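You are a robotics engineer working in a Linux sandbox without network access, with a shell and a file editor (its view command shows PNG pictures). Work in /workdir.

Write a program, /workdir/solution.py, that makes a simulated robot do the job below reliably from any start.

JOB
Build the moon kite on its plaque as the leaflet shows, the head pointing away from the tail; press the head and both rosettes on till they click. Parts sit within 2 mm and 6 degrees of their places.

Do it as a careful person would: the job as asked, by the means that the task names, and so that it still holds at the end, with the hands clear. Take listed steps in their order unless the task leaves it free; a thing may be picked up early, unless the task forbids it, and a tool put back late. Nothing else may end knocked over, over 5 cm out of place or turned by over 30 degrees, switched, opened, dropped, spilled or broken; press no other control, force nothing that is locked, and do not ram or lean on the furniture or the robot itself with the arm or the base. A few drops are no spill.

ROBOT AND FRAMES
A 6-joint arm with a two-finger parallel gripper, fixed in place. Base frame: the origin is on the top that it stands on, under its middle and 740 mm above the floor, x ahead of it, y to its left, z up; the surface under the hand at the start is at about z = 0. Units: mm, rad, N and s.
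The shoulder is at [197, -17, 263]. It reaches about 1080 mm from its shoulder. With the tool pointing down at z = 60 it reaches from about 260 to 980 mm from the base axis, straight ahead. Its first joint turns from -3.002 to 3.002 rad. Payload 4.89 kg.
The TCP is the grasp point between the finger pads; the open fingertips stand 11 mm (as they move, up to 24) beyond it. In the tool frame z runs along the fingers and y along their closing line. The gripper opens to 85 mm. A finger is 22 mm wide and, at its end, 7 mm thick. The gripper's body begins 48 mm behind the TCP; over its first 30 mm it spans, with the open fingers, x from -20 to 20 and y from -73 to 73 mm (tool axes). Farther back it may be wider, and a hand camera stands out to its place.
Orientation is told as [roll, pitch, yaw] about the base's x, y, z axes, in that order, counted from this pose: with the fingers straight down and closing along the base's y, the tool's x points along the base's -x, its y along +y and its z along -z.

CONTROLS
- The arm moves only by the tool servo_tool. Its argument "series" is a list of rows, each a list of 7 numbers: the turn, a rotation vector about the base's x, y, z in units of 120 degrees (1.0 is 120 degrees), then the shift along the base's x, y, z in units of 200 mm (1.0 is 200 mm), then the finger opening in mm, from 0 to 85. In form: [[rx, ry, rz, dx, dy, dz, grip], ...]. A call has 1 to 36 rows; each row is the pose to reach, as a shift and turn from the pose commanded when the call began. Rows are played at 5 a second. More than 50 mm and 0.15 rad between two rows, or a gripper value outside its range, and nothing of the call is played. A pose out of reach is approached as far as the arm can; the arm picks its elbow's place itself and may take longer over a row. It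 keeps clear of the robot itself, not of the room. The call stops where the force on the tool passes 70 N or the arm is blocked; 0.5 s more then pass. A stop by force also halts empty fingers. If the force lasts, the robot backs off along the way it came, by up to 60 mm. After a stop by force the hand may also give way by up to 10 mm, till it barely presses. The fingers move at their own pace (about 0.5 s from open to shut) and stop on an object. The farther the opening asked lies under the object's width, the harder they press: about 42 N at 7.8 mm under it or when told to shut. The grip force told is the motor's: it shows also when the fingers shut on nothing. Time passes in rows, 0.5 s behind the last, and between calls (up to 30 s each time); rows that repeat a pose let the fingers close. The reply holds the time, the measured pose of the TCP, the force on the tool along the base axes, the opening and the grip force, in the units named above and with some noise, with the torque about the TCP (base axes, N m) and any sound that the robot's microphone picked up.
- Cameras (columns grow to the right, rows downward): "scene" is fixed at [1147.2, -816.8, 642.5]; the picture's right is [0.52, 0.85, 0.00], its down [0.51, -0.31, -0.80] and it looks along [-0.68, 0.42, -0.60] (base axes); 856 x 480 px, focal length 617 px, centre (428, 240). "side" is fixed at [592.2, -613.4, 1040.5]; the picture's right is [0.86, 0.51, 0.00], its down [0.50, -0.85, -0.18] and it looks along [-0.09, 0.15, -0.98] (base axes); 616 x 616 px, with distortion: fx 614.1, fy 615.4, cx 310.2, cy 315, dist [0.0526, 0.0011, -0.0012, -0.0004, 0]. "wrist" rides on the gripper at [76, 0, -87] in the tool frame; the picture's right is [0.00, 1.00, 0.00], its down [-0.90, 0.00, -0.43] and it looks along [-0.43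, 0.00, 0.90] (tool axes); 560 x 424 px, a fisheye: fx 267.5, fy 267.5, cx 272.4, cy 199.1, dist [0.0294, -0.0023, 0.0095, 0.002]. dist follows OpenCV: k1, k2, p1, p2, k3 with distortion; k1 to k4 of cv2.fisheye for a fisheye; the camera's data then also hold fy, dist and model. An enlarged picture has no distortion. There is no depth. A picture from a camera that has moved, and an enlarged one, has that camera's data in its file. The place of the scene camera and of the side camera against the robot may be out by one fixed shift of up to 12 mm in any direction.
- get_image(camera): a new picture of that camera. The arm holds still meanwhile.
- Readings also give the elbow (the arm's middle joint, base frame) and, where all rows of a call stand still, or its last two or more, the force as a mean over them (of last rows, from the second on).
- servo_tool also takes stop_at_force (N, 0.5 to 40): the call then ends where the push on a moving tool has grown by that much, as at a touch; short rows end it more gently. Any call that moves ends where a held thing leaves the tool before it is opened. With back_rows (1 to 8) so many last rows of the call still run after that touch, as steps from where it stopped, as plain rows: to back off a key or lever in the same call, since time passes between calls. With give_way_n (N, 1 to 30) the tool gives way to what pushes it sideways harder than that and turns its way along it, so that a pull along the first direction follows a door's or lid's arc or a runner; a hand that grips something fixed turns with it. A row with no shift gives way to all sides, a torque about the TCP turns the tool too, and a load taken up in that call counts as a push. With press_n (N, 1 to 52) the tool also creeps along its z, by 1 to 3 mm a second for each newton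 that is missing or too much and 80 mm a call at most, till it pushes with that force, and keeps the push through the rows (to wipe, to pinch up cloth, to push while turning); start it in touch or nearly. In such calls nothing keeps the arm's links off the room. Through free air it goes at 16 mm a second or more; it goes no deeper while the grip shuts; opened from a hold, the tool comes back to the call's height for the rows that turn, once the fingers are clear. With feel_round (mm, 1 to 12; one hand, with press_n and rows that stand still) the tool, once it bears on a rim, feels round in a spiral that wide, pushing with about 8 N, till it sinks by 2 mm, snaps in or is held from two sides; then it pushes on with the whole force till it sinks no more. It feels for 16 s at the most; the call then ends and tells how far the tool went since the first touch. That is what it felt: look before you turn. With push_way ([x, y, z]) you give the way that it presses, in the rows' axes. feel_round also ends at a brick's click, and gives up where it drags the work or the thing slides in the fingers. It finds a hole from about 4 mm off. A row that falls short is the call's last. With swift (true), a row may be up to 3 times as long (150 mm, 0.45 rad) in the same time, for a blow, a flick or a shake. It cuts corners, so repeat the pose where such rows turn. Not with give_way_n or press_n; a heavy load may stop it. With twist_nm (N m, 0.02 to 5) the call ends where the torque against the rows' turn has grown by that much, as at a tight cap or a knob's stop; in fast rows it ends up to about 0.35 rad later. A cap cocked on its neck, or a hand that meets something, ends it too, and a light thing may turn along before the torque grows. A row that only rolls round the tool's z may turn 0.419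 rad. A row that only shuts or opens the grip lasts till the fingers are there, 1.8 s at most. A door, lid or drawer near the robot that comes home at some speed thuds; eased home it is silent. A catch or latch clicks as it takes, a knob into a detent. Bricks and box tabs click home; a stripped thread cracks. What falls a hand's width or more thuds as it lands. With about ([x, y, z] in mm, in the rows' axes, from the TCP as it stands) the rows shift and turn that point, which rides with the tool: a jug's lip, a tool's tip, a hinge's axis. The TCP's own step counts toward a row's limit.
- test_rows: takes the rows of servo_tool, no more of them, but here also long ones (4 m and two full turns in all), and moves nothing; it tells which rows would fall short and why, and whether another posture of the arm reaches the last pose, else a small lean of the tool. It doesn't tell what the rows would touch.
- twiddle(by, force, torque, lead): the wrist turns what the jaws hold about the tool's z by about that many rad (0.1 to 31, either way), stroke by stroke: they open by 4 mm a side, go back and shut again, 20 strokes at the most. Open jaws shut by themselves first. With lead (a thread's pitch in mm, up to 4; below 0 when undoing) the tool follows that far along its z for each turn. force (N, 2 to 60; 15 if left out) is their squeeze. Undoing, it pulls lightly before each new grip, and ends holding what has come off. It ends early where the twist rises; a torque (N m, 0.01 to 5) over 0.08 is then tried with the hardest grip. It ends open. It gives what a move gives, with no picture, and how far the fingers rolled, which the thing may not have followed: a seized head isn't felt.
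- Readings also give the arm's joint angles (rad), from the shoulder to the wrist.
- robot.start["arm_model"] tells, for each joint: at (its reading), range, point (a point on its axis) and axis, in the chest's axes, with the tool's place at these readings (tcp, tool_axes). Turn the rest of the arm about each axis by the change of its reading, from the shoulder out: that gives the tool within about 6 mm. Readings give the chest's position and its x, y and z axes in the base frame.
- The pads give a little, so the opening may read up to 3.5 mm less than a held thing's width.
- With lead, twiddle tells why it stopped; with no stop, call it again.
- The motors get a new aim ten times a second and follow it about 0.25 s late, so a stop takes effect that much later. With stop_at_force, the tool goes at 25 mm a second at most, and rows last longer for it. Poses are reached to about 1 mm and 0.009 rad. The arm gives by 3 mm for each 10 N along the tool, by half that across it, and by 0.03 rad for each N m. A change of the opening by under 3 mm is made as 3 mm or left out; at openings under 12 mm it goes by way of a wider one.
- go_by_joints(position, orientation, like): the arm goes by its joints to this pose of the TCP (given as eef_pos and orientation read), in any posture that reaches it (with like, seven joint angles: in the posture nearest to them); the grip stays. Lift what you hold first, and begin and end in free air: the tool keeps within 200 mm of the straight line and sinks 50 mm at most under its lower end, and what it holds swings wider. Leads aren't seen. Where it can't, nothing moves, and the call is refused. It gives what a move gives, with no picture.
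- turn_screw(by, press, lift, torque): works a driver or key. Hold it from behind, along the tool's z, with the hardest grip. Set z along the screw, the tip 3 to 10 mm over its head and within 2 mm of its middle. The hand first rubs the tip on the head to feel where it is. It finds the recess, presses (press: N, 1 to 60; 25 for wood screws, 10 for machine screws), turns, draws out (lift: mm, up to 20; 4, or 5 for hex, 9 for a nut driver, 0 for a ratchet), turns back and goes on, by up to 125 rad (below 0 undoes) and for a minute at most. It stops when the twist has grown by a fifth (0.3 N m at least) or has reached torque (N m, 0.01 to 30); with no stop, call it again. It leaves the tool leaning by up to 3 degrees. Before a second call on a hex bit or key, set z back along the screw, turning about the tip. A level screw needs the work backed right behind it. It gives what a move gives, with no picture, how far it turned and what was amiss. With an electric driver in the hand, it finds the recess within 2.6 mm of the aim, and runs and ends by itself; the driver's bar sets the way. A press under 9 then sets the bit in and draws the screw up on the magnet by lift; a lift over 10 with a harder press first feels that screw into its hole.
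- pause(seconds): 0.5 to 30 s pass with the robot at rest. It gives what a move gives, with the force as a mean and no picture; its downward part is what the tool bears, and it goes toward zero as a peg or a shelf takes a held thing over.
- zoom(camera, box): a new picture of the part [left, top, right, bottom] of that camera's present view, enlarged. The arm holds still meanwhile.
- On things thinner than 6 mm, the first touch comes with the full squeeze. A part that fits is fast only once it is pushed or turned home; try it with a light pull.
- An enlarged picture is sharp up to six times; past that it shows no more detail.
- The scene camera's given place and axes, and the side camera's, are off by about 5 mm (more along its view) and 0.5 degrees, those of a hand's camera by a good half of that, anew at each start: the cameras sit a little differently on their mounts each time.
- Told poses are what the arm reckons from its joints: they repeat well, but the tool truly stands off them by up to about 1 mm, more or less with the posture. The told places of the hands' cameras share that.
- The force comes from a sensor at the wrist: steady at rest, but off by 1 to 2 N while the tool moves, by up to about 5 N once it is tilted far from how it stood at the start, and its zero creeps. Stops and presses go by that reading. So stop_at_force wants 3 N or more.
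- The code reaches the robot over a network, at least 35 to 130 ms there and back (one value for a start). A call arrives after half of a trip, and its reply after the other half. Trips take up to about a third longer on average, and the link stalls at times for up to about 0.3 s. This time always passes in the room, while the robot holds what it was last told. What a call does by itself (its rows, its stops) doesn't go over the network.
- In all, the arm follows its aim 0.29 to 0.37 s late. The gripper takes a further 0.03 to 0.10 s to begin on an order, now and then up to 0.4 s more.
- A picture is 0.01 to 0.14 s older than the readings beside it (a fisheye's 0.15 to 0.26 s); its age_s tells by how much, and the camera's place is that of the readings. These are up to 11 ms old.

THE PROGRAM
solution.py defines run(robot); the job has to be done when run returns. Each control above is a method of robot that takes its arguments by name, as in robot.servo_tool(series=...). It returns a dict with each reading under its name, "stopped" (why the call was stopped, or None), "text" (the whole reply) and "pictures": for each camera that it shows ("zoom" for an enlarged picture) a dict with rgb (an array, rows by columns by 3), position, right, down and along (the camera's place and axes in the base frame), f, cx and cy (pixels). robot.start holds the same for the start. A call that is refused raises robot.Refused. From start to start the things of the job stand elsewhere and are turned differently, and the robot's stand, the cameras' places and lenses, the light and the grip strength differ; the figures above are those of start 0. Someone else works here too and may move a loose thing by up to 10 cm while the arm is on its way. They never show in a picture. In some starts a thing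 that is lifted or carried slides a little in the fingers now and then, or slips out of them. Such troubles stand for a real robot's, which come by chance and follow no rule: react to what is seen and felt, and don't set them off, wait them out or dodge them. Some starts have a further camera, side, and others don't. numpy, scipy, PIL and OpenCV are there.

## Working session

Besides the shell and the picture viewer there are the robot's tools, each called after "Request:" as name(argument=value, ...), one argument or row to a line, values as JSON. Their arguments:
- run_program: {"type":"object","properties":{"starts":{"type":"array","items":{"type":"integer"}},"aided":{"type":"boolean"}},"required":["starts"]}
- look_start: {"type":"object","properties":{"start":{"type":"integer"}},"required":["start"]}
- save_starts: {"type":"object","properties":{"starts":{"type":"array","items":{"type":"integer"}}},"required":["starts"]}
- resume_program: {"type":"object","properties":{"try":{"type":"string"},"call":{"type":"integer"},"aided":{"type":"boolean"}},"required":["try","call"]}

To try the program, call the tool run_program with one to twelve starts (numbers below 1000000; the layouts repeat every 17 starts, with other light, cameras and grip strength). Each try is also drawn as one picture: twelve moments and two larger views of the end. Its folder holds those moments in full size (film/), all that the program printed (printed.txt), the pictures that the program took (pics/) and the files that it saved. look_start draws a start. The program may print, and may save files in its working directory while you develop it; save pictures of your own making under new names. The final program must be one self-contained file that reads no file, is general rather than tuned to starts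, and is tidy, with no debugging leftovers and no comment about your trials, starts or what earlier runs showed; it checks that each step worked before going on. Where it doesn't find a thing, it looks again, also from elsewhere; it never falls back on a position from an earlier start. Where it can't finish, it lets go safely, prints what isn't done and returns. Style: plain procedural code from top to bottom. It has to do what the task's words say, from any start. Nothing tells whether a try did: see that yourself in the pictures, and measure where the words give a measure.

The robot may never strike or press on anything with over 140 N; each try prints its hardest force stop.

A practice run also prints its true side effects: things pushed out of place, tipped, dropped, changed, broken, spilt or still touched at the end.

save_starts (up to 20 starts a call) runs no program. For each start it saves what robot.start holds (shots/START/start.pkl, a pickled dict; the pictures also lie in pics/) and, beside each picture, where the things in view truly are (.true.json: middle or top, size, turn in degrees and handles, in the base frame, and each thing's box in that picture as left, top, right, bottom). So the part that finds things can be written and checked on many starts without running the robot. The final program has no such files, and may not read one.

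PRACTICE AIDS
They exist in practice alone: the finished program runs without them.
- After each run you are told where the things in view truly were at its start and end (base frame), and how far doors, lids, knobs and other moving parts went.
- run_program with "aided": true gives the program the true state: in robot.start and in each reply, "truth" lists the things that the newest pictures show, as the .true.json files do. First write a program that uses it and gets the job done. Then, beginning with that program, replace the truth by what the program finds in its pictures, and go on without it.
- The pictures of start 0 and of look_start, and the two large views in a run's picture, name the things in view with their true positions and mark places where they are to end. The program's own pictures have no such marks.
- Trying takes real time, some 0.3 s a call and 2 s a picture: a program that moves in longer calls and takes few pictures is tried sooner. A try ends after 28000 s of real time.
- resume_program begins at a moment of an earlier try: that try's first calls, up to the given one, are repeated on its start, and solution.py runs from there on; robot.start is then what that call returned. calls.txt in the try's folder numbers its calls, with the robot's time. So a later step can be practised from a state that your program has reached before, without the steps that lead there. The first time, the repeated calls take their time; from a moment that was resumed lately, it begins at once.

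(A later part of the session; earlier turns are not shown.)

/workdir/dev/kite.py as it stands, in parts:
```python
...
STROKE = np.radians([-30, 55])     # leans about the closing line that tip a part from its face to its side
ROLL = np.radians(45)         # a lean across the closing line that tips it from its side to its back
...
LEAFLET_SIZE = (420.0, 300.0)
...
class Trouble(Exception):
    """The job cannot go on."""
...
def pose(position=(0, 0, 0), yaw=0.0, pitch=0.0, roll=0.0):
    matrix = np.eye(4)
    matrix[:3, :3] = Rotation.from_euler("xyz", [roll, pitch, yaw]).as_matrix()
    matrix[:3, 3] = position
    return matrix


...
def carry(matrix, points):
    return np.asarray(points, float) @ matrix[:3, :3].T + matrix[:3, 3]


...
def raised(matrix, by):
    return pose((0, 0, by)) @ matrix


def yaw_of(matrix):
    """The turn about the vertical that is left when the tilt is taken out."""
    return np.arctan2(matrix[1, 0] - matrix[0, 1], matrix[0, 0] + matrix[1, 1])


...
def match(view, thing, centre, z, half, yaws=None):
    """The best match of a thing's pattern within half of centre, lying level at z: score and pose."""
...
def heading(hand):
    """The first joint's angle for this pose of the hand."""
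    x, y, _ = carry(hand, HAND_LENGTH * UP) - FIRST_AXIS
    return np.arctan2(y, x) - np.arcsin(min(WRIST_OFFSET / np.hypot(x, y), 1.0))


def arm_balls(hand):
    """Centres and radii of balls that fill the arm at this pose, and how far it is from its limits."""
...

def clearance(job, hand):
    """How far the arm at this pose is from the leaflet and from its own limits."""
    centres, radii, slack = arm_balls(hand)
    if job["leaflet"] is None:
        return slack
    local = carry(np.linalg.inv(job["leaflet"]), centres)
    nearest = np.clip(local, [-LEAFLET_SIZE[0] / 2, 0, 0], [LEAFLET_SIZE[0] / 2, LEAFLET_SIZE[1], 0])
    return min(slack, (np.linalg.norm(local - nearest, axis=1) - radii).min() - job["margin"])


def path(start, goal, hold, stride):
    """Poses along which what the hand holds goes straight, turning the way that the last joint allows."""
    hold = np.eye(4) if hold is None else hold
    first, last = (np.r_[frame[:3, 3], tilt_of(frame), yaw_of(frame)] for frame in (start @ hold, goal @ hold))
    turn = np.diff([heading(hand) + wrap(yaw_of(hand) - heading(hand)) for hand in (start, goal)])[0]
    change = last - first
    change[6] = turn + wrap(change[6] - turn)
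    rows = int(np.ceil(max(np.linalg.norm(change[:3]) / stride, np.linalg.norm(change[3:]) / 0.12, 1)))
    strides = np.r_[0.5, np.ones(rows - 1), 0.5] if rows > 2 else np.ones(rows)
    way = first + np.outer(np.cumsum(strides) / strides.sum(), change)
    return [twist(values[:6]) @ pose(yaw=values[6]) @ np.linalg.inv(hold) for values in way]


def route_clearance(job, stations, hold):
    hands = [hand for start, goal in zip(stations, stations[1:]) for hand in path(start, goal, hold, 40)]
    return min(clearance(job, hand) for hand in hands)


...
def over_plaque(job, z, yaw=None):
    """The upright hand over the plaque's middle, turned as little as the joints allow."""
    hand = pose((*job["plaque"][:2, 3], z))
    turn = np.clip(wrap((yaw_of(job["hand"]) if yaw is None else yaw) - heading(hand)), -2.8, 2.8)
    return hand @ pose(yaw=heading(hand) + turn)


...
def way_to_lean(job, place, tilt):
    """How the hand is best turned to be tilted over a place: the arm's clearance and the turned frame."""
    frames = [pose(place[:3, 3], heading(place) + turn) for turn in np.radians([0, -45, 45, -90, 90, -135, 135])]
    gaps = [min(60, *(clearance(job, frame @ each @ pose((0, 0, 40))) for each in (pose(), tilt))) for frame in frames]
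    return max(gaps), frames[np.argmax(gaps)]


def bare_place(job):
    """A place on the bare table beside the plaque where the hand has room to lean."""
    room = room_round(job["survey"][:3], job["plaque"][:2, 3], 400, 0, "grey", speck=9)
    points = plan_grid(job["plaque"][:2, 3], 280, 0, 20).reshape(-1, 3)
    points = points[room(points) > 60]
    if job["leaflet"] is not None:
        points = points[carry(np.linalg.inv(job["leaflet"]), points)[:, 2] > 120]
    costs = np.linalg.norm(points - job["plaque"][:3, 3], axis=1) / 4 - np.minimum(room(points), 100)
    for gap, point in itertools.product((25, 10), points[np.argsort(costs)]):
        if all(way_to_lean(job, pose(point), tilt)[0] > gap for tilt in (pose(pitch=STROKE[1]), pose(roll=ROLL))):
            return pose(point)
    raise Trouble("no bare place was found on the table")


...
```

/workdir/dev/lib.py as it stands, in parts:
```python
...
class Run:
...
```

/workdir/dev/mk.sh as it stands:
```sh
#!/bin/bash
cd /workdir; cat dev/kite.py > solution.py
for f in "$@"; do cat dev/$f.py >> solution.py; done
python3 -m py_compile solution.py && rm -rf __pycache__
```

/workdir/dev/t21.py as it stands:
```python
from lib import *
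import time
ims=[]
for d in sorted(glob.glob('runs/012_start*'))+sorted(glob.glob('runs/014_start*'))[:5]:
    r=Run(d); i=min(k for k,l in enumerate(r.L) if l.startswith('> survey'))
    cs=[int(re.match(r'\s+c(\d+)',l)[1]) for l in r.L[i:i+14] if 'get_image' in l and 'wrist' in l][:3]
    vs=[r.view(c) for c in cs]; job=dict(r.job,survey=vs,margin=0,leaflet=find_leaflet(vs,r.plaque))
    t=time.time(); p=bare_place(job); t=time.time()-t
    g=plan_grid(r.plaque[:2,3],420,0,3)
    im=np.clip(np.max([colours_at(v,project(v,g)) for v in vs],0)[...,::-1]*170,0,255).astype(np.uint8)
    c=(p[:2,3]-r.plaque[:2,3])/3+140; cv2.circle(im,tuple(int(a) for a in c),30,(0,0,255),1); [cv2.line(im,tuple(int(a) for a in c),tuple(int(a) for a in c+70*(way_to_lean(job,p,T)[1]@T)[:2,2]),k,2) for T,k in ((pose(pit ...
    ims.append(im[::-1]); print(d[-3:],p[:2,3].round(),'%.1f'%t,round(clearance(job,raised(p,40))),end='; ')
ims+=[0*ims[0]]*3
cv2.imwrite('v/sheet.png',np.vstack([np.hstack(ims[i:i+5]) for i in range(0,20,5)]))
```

View /workdir/v/sheet.png

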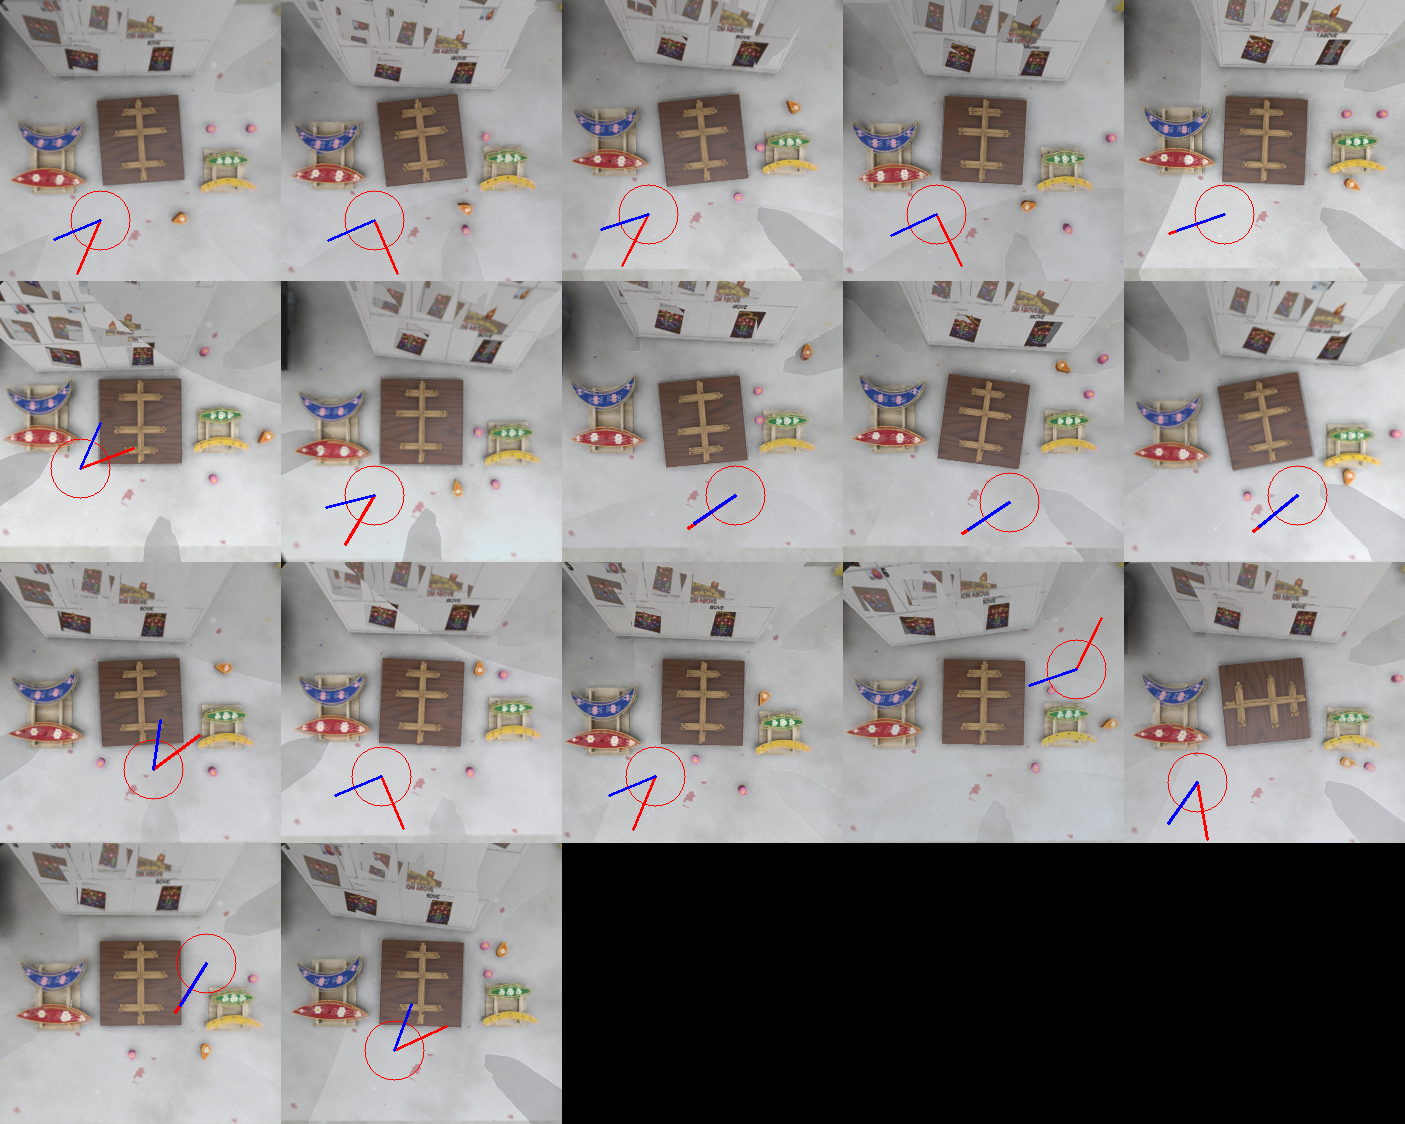

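```bash
cd /workdir && python3 - <<'EOF'
s=open('dev/kite.py').read()
old=s[s.index('def clearance(job'):s.index('def path(')]
new='''def gap_to_box(centres, radii, frame, low, high):
    local = carry(np.linalg.inv(frame), centres)
    return (np.linalg.norm(local - np.clip(local, low, high), axis=1) - radii).min()


def clearance(job, hand, kite=False):
    """How far the arm at this pose is from the leaflet and from its own limits; if asked, from the kite too."""
    centres, radii, gap = arm_balls(hand)
    if job["leaflet"] is not None:
        width, height = LEAFLET_SIZE
        gap = min(gap, gap_to_box(centres, radii + job["margin"], job["leaflet"], (-width / 2, 0, 0), (width / 2, height, 0)))
    if kite:
        gap = min(gap, gap_to_box(centres, radii, job["plaque"], (-105, -105, 0), (105, 105, 35)))
    return gap


'''
s=s.replace(old,new)
s=s.replace('''    gaps = [min(60, *(clearance(job, frame @ each @ pose((0, 0, 40))) for each in (pose(), tilt))) for frame in frames]
''','''    gaps = [min(60, clearance(job, raised(frame, 40)), clearance(job, frame @ tilt @ pose((0, 0, 40)), kite=True))
            for frame in frames]
''')
s=s.replace('itertools.product((25, 10), points','itertools.product((20, 8), points')
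open('dev/kite.py','w').write(s)
EOF
rm v/sheet.png; python3 dev/t21.py; python3 - <<'EOF'
import cv2
im=cv2.imread('/workdir/v/sheet.png'); cv2.imwrite('/workdir/v/sheet.png',cv2.resize(im,None,fx=.7,fy=.7,interpolation=cv2.INTER_AREA))
EOF
```

```text
100 [ 423. -548.] 0.5 10; 101 [ 406. -459.] 0.2 85; 102 [ 383. -581.] 0.2 86; 103 [ 419. -433.] 0.2 134; 104 [ 409. -584.] 0.2 123; 105 [ 359. -523.] 0.6 18; 106 [ 342. -555.] 0.2 86; 107 [ 600. -539.] 0.2 43; 108 [ 629. -609.] 0.2 86; 109 [ 645. -496.] 0.2 153; 110 [ 628. -539.] 0.5 15; 111 [ 409. -470.] 0.2 61; 112 [ 421. -529.] 0.2 37; 113 [ 829. -231.] 0.4 67; 114 [ 575. -543.] 0.2 41; 115 [ 766. -265.] 0.3 56; 116 [ 420. -557.] 0.2 21; 
```

View /workdir/v/sheet.png

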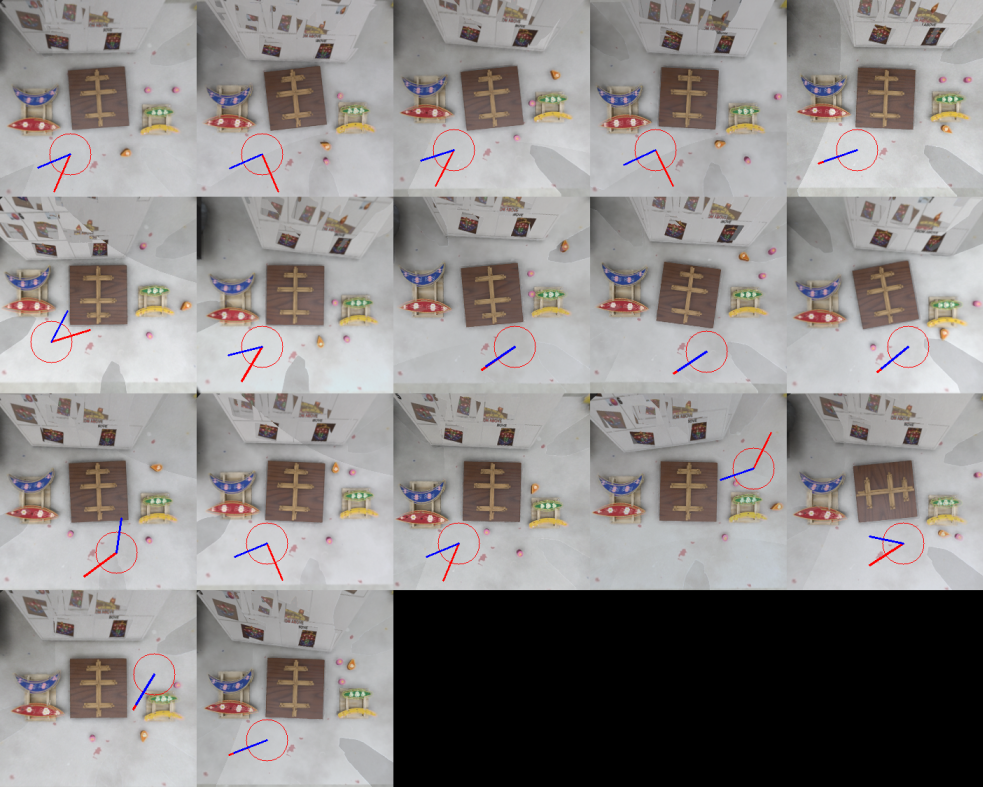

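```bash
cd /workdir && python3 - <<'EOF'
s=open('dev/kite.py').read()
old=s[s.index('    for gap, point in itertools.product((20, 8)'):s.index('    raise Trouble("no bare place')]
new='''    for gap, point in itertools.product((20, 8), points[np.argsort(costs)]):
        place = pose(point, heading(pose(point)))
        if all(way_to_lean(job, place, tilt)[0] > gap for tilt in (pose(pitch=STROKE[1]), pose(roll=ROLL))):
            if route_clearance(job, [over_plaque(job, 110, yaw_of(place)), raised(place, 110)], None) > 5:
                return place
'''
s=s.replace(old,new)
open('dev/kite.py','w').write(s)
EOF
python3 dev/t21.py; dev/mk.sh debug drop
```

```text
100 [ 423. -548.] 0.5 10; 101 [ 406. -459.] 0.2 85; 102 [ 383. -581.] 0.2 86; 103 [ 419. -433.] 0.2 134; 104 [ 409. -584.] 0.2 123; 105 [ 359. -523.] 0.6 18; 106 [ 342. -555.] 0.4 86; 107 [ 600. -539.] 0.2 43; 108 [ 629. -609.] 0.3 86; 109 [ 645. -496.] 0.2 153; 110 [ 628. -539.] 0.5 15; 111 [ 409. -470.] 0.2 61; 112 [ 421. -529.] 0.2 37; 113 [ 829. -231.] 0.3 67; 114 [ 575. -543.] 0.2 41; 115 [ 766. -265.] 0.3 56; 116 [ 420. -557.] 0.3 21; 
```

Request:
run_program(
  starts=[113,114,115,116,117,122],
)

```text
start 113: the program ran to its end; ended at 644 s after 423 calls; force stops 0; side effects: none; picture: runs/015_start113/film.png
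truly, at the start (base frame, mm): kite plaque middle [549.0, -331.0, 26.0], turned -2.0 degrees; crescent tail middle [277.0, -302.0, 21.0], turned 2.0 degrees; kite wing middle [267.0, -407.0, 21.0], turned 1.0 degrees; humming bow middle [790.0, -437.0, 21.0], turned 2.0 degrees; waist piece middle [790.0, -367.0, 21.0], turned 92.0 degrees; rosette middle [751.0, -297.0, 7.0], turned -8.0 degrees; rosette middle [702.0, -526.0, 7.0], turned -176.0 degrees; kite head middle [919.0, -400.0, 7.0], turned 110.0 degrees; leaflet middle [476.0, -42.0, 133.0], turned 7.0 degrees
truly, at the end (base frame, mm): kite plaque middle [549.0, -331.0, 26.0], turned -2.0 degrees; crescent tail middle [547.0, -390.0, 33.0], turned -2.0 degrees; kite wing middle [550.0, -308.0, 33.0], turned -2.0 degrees; humming bow middle [790.0, -437.0, 21.0], turned 2.0 degrees; waist piece middle [548.0, -362.0, 39.0], turned 178.0 degrees; rosette middle [547.0, -411.0, 49.0], turned 83.0 degrees; rosette middle [768.0, -250.0, 12.0], turned 152.0 degrees; kite head middle [919.0, -400.0, 7.0], turned 110.0 degrees
Stopped: the rosette was not found, or could not be gripped. Not on the kite: rosette, bow, head
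n: fetch 7, put_on False 2, descents 4, survey 8, press_home 0, snaps 1, stops 9, leant 1, lost 0 {' snap'}
sg+g+g+g |r[110.52 -15.39]g |r[ 107.52 -156.54]sRp~ppg+sRppsRpsRpsRpsRps

start 114: the program ran to its end; ended at 704 s after 496 calls; force stops 0; side effects: none; picture: runs/015_start114/film.png
truly, at the start (base frame, mm): kite plaque middle [496.0, -322.0, 26.0], turned -84.0 degrees; crescent tail middle [236.0, -288.0, 21.0], turned -3.0 degrees; kite wing middle [230.0, -416.0, 21.0], turned -2.0 degrees; humming bow middle [740.0, -437.0, 21.0], turned 2.0 degrees; waist piece middle [740.0, -367.0, 21.0], turned 92.0 degrees; rosette middle [885.0, -251.0, 7.0], turned 178.0 degrees; rosette middle [803.0, -512.0, 7.0], turned 160.0 degrees; kite head middle [743.0, -499.0, 7.0], turned -95.0 degrees; leaflet middle [502.0, -32.0, 133.0], turned -4.0 degrees
truly, at the end (base frame, mm): kite plaque middle [495.0, -322.0, 26.0], turned -84.0 degrees; crescent tail middle [436.0, -328.0, 33.0], turned -84.0 degrees; kite wing middle [518.0, -319.0, 33.0], turned -84.0 degrees; humming bow middle [570.0, -314.0, 33.0], turned -84.0 degrees; waist piece middle [464.0, -325.0, 39.0], turned 96.0 degrees; rosette middle [513.0, -320.0, 49.0], turned -36.0 degrees; rosette middle [415.0, -330.0, 49.0], turned 153.0 degrees; kite head middle [587.0, -313.0, 43.0], turned -85.0 degrees; leaflet middle [502.0, -32.0, 133.0], turned -4.0 degrees
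The kite is built.
n: fetch 13, put_on False 6, descents 7, survey 6, press_home 0, snaps 3, stops 18, leant 0, lost 0 {' snap'}
sg+g+g+g |r[ 6.19 -69.79]g |r[ 10.55 -67.38]g+g |r[ -6.55 100.52]sRppg |r[11.23 19.38]g+g+g |h[ 0.02 84.04]XXsXXXXR?R?sXXXXR?R?sXXXXRp?R?sg |h[0.05 0.13]g+

start 115: the program ran to its end; ended at 1091 s after 724 calls; force stops 0; side effects: none; picture: runs/015_start115/film.png
truly, at the start (base frame, mm): kite plaque middle [526.0, -325.0, 26.0], turned 0.0 degrees; crescent tail middle [280.0, -299.0, 21.0], turned 4.0 degrees; kite wing middle [280.0, -416.0, 21.0], turned -2.0 degrees; humming bow middle [790.0, -437.0, 21.0], turned 2.0 degrees; waist piece middle [790.0, -367.0, 21.0], turned 92.0 degrees; rosette middle [500.0, -535.0, 7.0], turned 109.0 degrees; rosette middle [859.0, -310.0, 7.0], turned -32.0 degrees; kite head middle [716.0, -527.0, 7.0], turned 166.0 degrees; leaflet middle [500.0, -24.0, 133.0], turned 0.0 degrees
truly, at the end (base frame, mm): kite plaque middle [526.0, -325.0, 26.0], turned 0.0 degrees; crescent tail middle [527.0, -384.0, 33.0], turned 0.0 degrees; kite wing middle [526.0, -301.0, 33.0], turned 0.0 degrees; humming bow middle [526.0, -250.0, 33.0], turned 0.0 degrees; waist piece middle [527.0, -356.0, 39.0], turned -180.0 degrees; rosette middle [526.0, -307.0, 49.0], turned -54.0 degrees; rosette middle [526.0, -405.0, 49.0], turned -41.0 degrees; kite head middle [525.0, -232.0, 43.0], turned 1.0 degrees; leaflet middle [500.0, -24.0, 133.0], turned 0.0 degrees
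The kite is built.
n: fetch 14, put_on False 7, descents 7, survey 9, press_home 0, snaps 3, stops 16, leant 0, lost 0 {' snap'}
sg+g+g+g |r[ 83.04 -57.13]g |r[ 32.31 -70.19]g+g~sRppg |r[11.77 19.67]g |r[22.18 21.01]g+g+g |h[ 129.88 -132.45]sRpR?sRpR?sRp~pR?sRpRsRpR?sRp~xppg |h[-155.47  17.59]sRpppg+

start 116: the program ran to its end; ended at 1784 s after 1191 calls; force stops 0; side effects: none; picture: runs/015_start116/film.png
truly, at the start (base frame, mm): kite plaque middle [539.0, -337.0, 26.0], turned -2.0 degrees; crescent tail middle [281.0, -312.0, 21.0], turned 7.0 degrees; kite wing middle [280.0, -416.0, 21.0], turned -2.0 degrees; humming bow middle [790.0, -437.0, 21.0], turned 2.0 degrees; waist piece middle [791.0, -360.0, 21.0], turned 92.0 degrees; rosette middle [736.0, -308.0, 7.0], turned 87.0 degrees; rosette middle [727.0, -225.0, 7.0], turned -167.0 degrees; kite head middle [777.0, -235.0, 7.0], turned -10.0 degrees
truly, at the end (base frame, mm): kite plaque middle [539.0, -337.0, 26.0], turned -2.0 degrees; crescent tail middle [538.0, -396.0, 33.0], turned -2.0 degrees; kite wing middle [541.0, -313.0, 33.0], turned -2.0 degrees; humming bow middle [790.0, -437.0, 21.0], turned 2.0 degrees; waist piece middle [539.0, -369.0, 39.0], turned 178.0 degrees; rosette middle [495.0, -350.0, 27.0], turned 147.0 degrees; rosette middle [537.0, -417.0, 49.0], turned -170.0 degrees; kite head middle [777.0, -235.0, 7.0], turned -10.0 degrees; leaflet middle [494.0, -62.0, 133.0], turned -7.0 degrees
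Stopped: the rosette was not found, or could not be gripped. Not on the kite: rosette, bow, head
n: fetch 9, put_on False 4, descents 4, survey 8, press_home 0, snaps 1, stops 28, leant 0, lost 0 {' snap'}
sg+g~g+g+g |r[ -0.07 -80.11]g |r[ -0.07 -80.11]g+sRpppg |r[-16.71 -15.49]sRxxxxxxxRxxxxxxxsRxxxxxxxRxxxxxxxsRxxxxxxxRxxxxxxxsRxxxxxxxRxxxxxxxsRxxxxxxxRxxxxxxxsRxxxxxxxRxxxxxxx

start 117: the program ran to its end; ended at 475 s after 337 calls; force stops 0; side effects: none; picture: runs/015_start117/film.png
truly, at the start (base frame, mm): kite plaque middle [543.0, -308.0, 26.0], turned 4.0 degrees; crescent tail middle [287.0, -296.0, 21.0], turned 1.0 degrees; kite wing middle [280.0, -416.0, 21.0], turned -2.0 degrees; humming bow middle [790.0, -437.0, 21.0], turned 2.0 degrees; waist piece middle [790.0, -367.0, 21.0], turned 92.0 degrees; rosette middle [870.0, -275.0, 7.0], turned -14.0 degrees; rosette middle [752.0, -275.0, 7.0], turned -144.0 degrees; kite head middle [655.0, -539.0, 7.0], turned 112.0 degrees
truly, at the end (base frame, mm): kite plaque middle [543.0, -308.0, 26.0], turned 4.0 degrees; crescent tail middle [547.0, -366.0, 33.0], turned 4.0 degrees; kite wing middle [541.0, -284.0, 33.0], turned 4.0 degrees; humming bow middle [538.0, -233.0, 33.0], turned 4.0 degrees; waist piece middle [545.0, -339.0, 39.0], turned 4.0 degrees; rosette middle [548.0, -387.0, 49.0], turned -14.0 degrees; rosette middle [542.0, -290.0, 49.0], turned 36.0 degrees; kite head middle [537.0, -215.0, 43.0], turned 4.0 degrees; leaflet middle [496.0, -18.0, 133.0], turned 0.0 degrees
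The kite is built.
n: fetch 15, put_on False 8, descents 7, survey 2, press_home 0, snaps 3, stops 6, leant 0, lost 0 {' snap'}
sg+g~g+g+g |r[ 0.02 -79.97]g |r[ 10.69 -75.71]g+sRppg |r[12.22 17.91]g |r[ 0.02 17.94]g+g~g+g |h[ 4.45 -10.76]g |h[ 8.23 -17.26]g+

start 122: the program ran to its end; ended at 1138 s after 745 calls; force stops 0; side effects: none; picture: runs/015_start122/film.png
truly, at the start (base frame, mm): kite plaque middle [560.0, -323.0, 26.0], turned -179.0 degrees; crescent tail middle [280.0, -258.0, 21.0], turned 8.0 degrees; kite wing middle [280.0, -366.0, 21.0], turned -2.0 degrees; humming bow middle [790.0, -387.0, 21.0], turned 2.0 degrees; waist piece middle [790.0, -305.0, 21.0], turned 92.0 degrees; rosette middle [776.0, -493.0, 7.0], turned -88.0 degrees; rosette middle [748.0, -118.0, 7.0], turned -67.0 degrees; kite head middle [927.0, -371.0, 7.0], turned 131.0 degrees; leaflet middle [463.0, -73.0, 133.0], turned 1.0 degrees
truly, at the end (base frame, mm): kite plaque middle [560.0, -323.0, 26.0], turned -179.0 degrees; crescent tail middle [559.0, -265.0, 33.0], turned -179.0 degrees; kite wing middle [560.0, -347.0, 33.0], turned -180.0 degrees; humming bow middle [790.0, -387.0, 21.0], turned 2.0 degrees; waist piece middle [559.0, -293.0, 39.0], turned -179.0 degrees; rosette middle [559.0, -243.0, 49.0], turned -84.0 degrees; rosette middle [605.0, -288.0, 27.0], turned -3.0 degrees; kite head middle [927.0, -371.0, 7.0], turned 131.0 degrees; leaflet middle [467.0, -83.0, 133.0], turned 3.0 degrees
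Stopped: no bare place was found on the table. Not on the kite: rosette, bow, head
n: fetch 8, put_on False 3, descents 4, survey 6, press_home 0, snaps 1, stops 10, leant 0, lost 0 {' snap'}
sg+g+g+g |r[ -7.6 -70.92]g |r[ -4.15 -76.47]Xg+g |r[-7.95 8.78]sRxxxxxxxRxxxxxxxsRxxxxxxxRxxxxxxxsRxxxxxxxRxxxxxxxsRxxxxxxxsR
```

```bash
cd /workdir && grep -n -B3 "leant" runs/015_start113/log.txt | cut -c1-330; grep -E "^< (put_right|look_down|shows_print|plan_pinch|pinch|bare_place|lay_down)" runs/015_start113/log.txt | sed -n '18,34p' | cut -c1-150; echo; grep -n -E "blocked|leant|limit" runs/015_start122/log.txt | cut -c1-300;  grep -E "^< (put_right|look_down|shows_print|plan_pinch|pinch|bare_place|lay_down)" runs/015_start122/log.txt | sed -n '1,14p' | cut -c1-150; echo;  sed -n '/DROP head/,$p' runs/015_start115/log.txt | grep -E "^< (put_right|look_down|shows_print|plan_pinch|pinch|bare_place|lay_down)" | head -24 | cut -c1-150; echo; sed -n '/DROP head/,$p' runs/015_start114/log.txt | grep -E "^< (examine|grasp)|STOP| g [0-9.]+ [1-9][0-9]" | head -8 | cut -c1-200
```

```text
657-  c289 servo_tool 20  t420 [408.1, -550.9, 106.9] [0.002, 0.0, -1.215] F [-0.1, 0.2, 0.3]  g 13.3 39.9 
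658-  c290 servo_tool 2  t421 [408.4, -551.3, 64.2] [0.002, 0.0, -1.215] F [-0.4, -0.7, 0.7]  g 13.3 39.9 
659-  c291 servo_tool 1  t422 [408.3, -551.3, 64.6] [0.002, 0.0, -1.215] F [-0.7, -0.3, 0.9]  g 13.3 39.6 
660:  c292 servo_tool 12 {'stop_at_force': 4} t425 [408.6, -551.6, 25.9] [0.002, 0.0, -1.215] F [-0.5, 0.1, 1.2] STOP stopped in row 12: the force on the tool changed by as much  g 13.3 39.6 the upper arm leant on something, up to 5 N
< bare_place (768.15 -251.45 0.00 | 0.00 0.00 -29.82) cpu 0.3
< look_down ['..', '(718.93 -376.02 14.00 | 0.00 0.00 0.00)', '..'] cpu 0.1
< plan_pinch ['(715.77 -375.97 25.57 | 0.00 0.00 0.00)', 23.8, 35.8] cpu 0.1
< pinch True cpu 0.0
< lay_down (768.38 -251.34 1.33 | -0.11 0.00 -29.62) cpu 0.0
< look_down ['..', '(775.56 -256.50 14.00 | 0.00 0.00 0.00)', '..'] cpu 0.1
< shows_print False cpu 0.0
< plan_pinch ['(765.68 -250.67 27.36 | 0.00 -30.00 -30.00)', 23.62, 35.62] cpu 0.1
< pinch True cpu 0.0
< lay_down (767.96 -251.47 11.75 | 0.29 54.89 60.39) cpu 0.0
< look_down ['..', '(767.04 -246.17 14.00 | 0.00 0.00 0.00)', '..'] cpu 0.1
< shows_print True cpu 0.0
< plan_pinch None cpu 0.0
< put_right None cpu 0.9
< bare_place (408.15 -551.45 0.00 | 0.00 0.00 -69.59) cpu 0.6
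< look_down ['..', '(766.05 -246.80 14.00 | 0.00 0.00 0.00)', '..'] cpu 0.1
< plan_pinch ['(766.25 -246.92 25.86 | 0.00 0.00 -30.00)', 14.25, 26.25] cpu 0.1

< bare_place (360.34 -523.24 0.00 | 0.00 0.00 -72.98) cpu 0.7
< look_down ['..', '(606.89 -290.83 34.00 | 0.00 0.00 0.00)', '..'] cpu 0.1
< plan_pinch ['(605.20 -296.16 45.56 | 0.00 0.00 -108.00)', 24.13, 29.13] cpu 0.1
< pinch False cpu 0.0
< look_down ['..', '(606.92 -289.99 34.00 | 0.00 0.00 0.00)', '..'] cpu 0.1
< plan_pinch ['(606.75 -290.02 61.57 | 0.00 0.00 48.00)', 23.93, 35.93] cpu 0.1
< pinch False cpu 0.0
< look_down ['..', '(607.39 -290.77 34.00 | 0.00 0.00 0.00)', '..'] cpu 0.1
< plan_pinch ['(605.49 -296.65 45.56 | 0.00 0.00 -108.00)', 24.15, 29.15] cpu 0.1
< pinch False cpu 0.0
< look_down ['..', '(606.73 -289.89 34.00 | 0.00 0.00 0.00)', '..'] cpu 0.1
< plan_pinch ['(606.76 -290.24 61.58 | 0.00 0.00 -84.00)', 23.71, 35.71] cpu 0.1
< pinch False cpu 0.0
< look_down ['..', '(606.54 -290.04 34.00 | 0.00 0.00 0.00)', '..'] cpu 0.1

< bare_place (765.75 -265.18 0.00 | 0.00 0.00 -30.83) cpu 0.3
< look_down ['..', '(656.39 -499.25 14.00 | 0.00 0.00 0.00)', '..'] cpu 0.1
< plan_pinch ['(656.87 -491.43 25.87 | 0.00 0.00 -96.00)', 14.98, 26.98] cpu 0.0
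< pinch True cpu 0.0
< lay_down (766.07 -264.94 1.73 | -0.11 0.00 -30.88) cpu 0.0
< look_down ['..', '(773.32 -269.87 14.00 | 0.00 0.00 0.00)', '..'] cpu 0.1
< shows_print True cpu 0.0
< plan_pinch None cpu 0.0
< put_right None cpu 0.7
< bare_place (765.75 -265.18 0.00 | 0.00 0.00 -30.83) cpu 0.3
< look_down None cpu 0.1
< put_right None cpu 0.4
< bare_place (625.75 -545.18 0.00 | 0.00 0.00 -53.76) cpu 0.5
< look_down ['..', '(772.91 -269.78 14.00 | 0.00 0.00 0.00)', '..'] cpu 0.1
< plan_pinch ['(772.00 -269.14 25.86 | 0.00 0.00 -30.00)', 14.36, 26.36] cpu 0.0
< pinch True cpu 0.0
< lay_down (626.34 -545.17 1.44 | 0.11 0.00 -53.63) cpu 0.0
< look_down ['..', '(627.26 -546.40 14.00 | 0.00 0.00 0.00)', '..'] cpu 0.1
< shows_print True cpu 0.0
< plan_pinch None cpu 0.0
< put_right None cpu 0.9
< bare_place (625.75 -545.18 0.00 | 0.00 0.00 -53.76) cpu 0.6
< look_down None cpu 0.0
< put_right None cpu 0.6

< examine ['(608.32 -335.28 33.53 | 0.00 0.00 -97.48)', [[0, 0, 1.57, 28], 0.0]] cpu 0.3
  c284 servo_tool 5 {'stop_at_force': 5} t410 [608.3, -335.1, 52.4] [0.0, 0.0, -0.129] F [0.8, -0.3, 1.3] STOP stopped in row 5: the force on the tool changed by as much a g 38.1 0.5 
< grasp False cpu 0.0
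< examine ['(608.19 -335.20 33.40 | 0.00 0.00 -97.41)', [[0, 0, 1.78, 28], 0.0]] cpu 0.3
  c292 servo_tool 5 {'stop_at_force': 5} t420 [608.5, -335.2, 52.7] [0.002, 0.002, 0.077] F [0.3, 0.0, 1.5] STOP stopped in row 5: the force on the tool changed by as much a g 38.1 0.3 
< grasp False cpu 0.0
< examine ['(608.26 -334.98 33.46 | 0.00 0.00 -97.39)', [[0, 0, 1.78, 28], 0.0]] cpu 0.3
  c308 servo_tool 5 {'stop_at_force': 5} t447 [608.7, -335.0, 52.4] [0.002, 0.004, 0.073] F [0.7, -0.1, 1.3] STOP stopped in row 5: the force on the tool changed by as much a g 38.8 0.1 
```

```bash
cd /workdir && sed -n '/< bare_place/,$p' runs/015_start122/log.txt | sed -n 1,22p | cut -c1-200; python3 - <<'EOF'
import sys; sys.path.insert(0,'/workdir/dev')
from lib import *
ims=[]
for d,pat in (('runs/015_start122','> look_down'),('runs/015_start116','> look_down'),('runs/015_start114','> look_down')):
    r=Run(d); i0=max(k for k,l in enumerate(r.L) if l.startswith('DROP') and ('114' not in d or '84.04' in l))
    i=[k for k,l in enumerate(r.L) if l.startswith(pat) and k>i0][0]
    cs=[int(re.match(r'\s+c(\d+)',l)[1]) for l in r.L[i:i+8] if 'get_image' in l or 'zoom' in l]
    im=cv2.imread(r.pic[cs[-1]]+'.png'); print(im.shape); k=460/im.shape[1]; im=cv2.resize(im,None,fx=k,fy=k); c=np.zeros((460,460,3),np.uint8); c[:im.shape[0]]=im[:460]; ims.append(c)
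cv2.imwrite('v/sheet.png',np.hstack(ims))
EOF
```

```text
< bare_place (360.34 -523.24 0.00 | 0.00 0.00 -72.98) cpu 0.7
> look_down rosette (0, 18, 56)
  c185 servo_tool 6  t272 [669.9, -329.6, 129.4] [-0.002, 0.0, -0.52] F [-0.6, 0.7, 0.8]  g 84.8 0.1 
  c186 get_image {'camera': 'wrist'}
  c187 servo_tool 3  t273 [672.6, -329.8, 129.6] [-0.002, 0.0, -0.52] F [-1.0, 0.8, 0.9]  g 84.8 0.0 
  c188 zoom {'camera': 'wrist', 'box': [222, 33, 332, 132]}
< look_down ['..', '(606.89 -290.83 34.00 | 0.00 0.00 0.00)', '..'] cpu 0.1
> plan_pinch
< plan_pinch ['(605.20 -296.16 45.56 | 0.00 0.00 -108.00)', 24.13, 29.13] cpu 0.1
> pinch
  c189 servo_tool 15  t277 [605.2, -296.3, 105.1] [0.004, -0.003, -1.888] F [0.0, 0.4, 0.1]  g 29.6 0.0 
  c190 servo_tool 3  t278 [604.7, -296.1, 70.2] [0.004, -0.003, -1.887] F [0.0, 0.2, 1.4]  g 29.6 0.0 
  c191 servo_tool 8 {'stop_at_force': 4} t280 [605.3, -296.4, 59.2] [0.004, -0.003, -1.887] F [0.2, 0.3, 2.0] STOP stopped in row 6: the force on the tool changed by as much a g 29.6 0.1 
  c192 servo_tool 1  t281 [605.3, -296.4, 61.2] [0.004, -0.003, -1.887] F [0.3, 0.5, 0.2]  g 29.6 0.1 
  c193 servo_tool 6  t283 [605.4, -296.4, 61.1] [0.004, -0.003, -1.887] F [0.1, 0.5, 0.6]  g 9.2 0.1 
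  c194 servo_tool 3  t285 [605.3, -296.4, 61.1] [0.004, -0.003, -1.887] F [0.3, 0.2, 0.6]  g 29.2 0.0 
  c195 servo_tool 5  t286 [605.3, -296.4, 107.4] [0.004, -0.003, -1.887] F [-0.6, 0.6, 0.7]  g 29.2 0.1 
< pinch False cpu 0.0
> look_down rosette (0, 18, 56)
  c196 servo_tool 4  t288 [582.2, -363.1, 130.5] [-0.003, 0.005, -1.887] F [0.5, 0.7, 0.4]  g 29.2 0.0 
  c197 get_image {'camera': 'wrist'}
  c198 servo_tool 3  t289 [582.2, -363.1, 130.5] [-0.003, 0.005, -1.887] F [0.7, 0.5, 0.6]  g 29.2 0.0 
(560, 560, 3)
(560, 560, 3)
(424, 560, 3)
```

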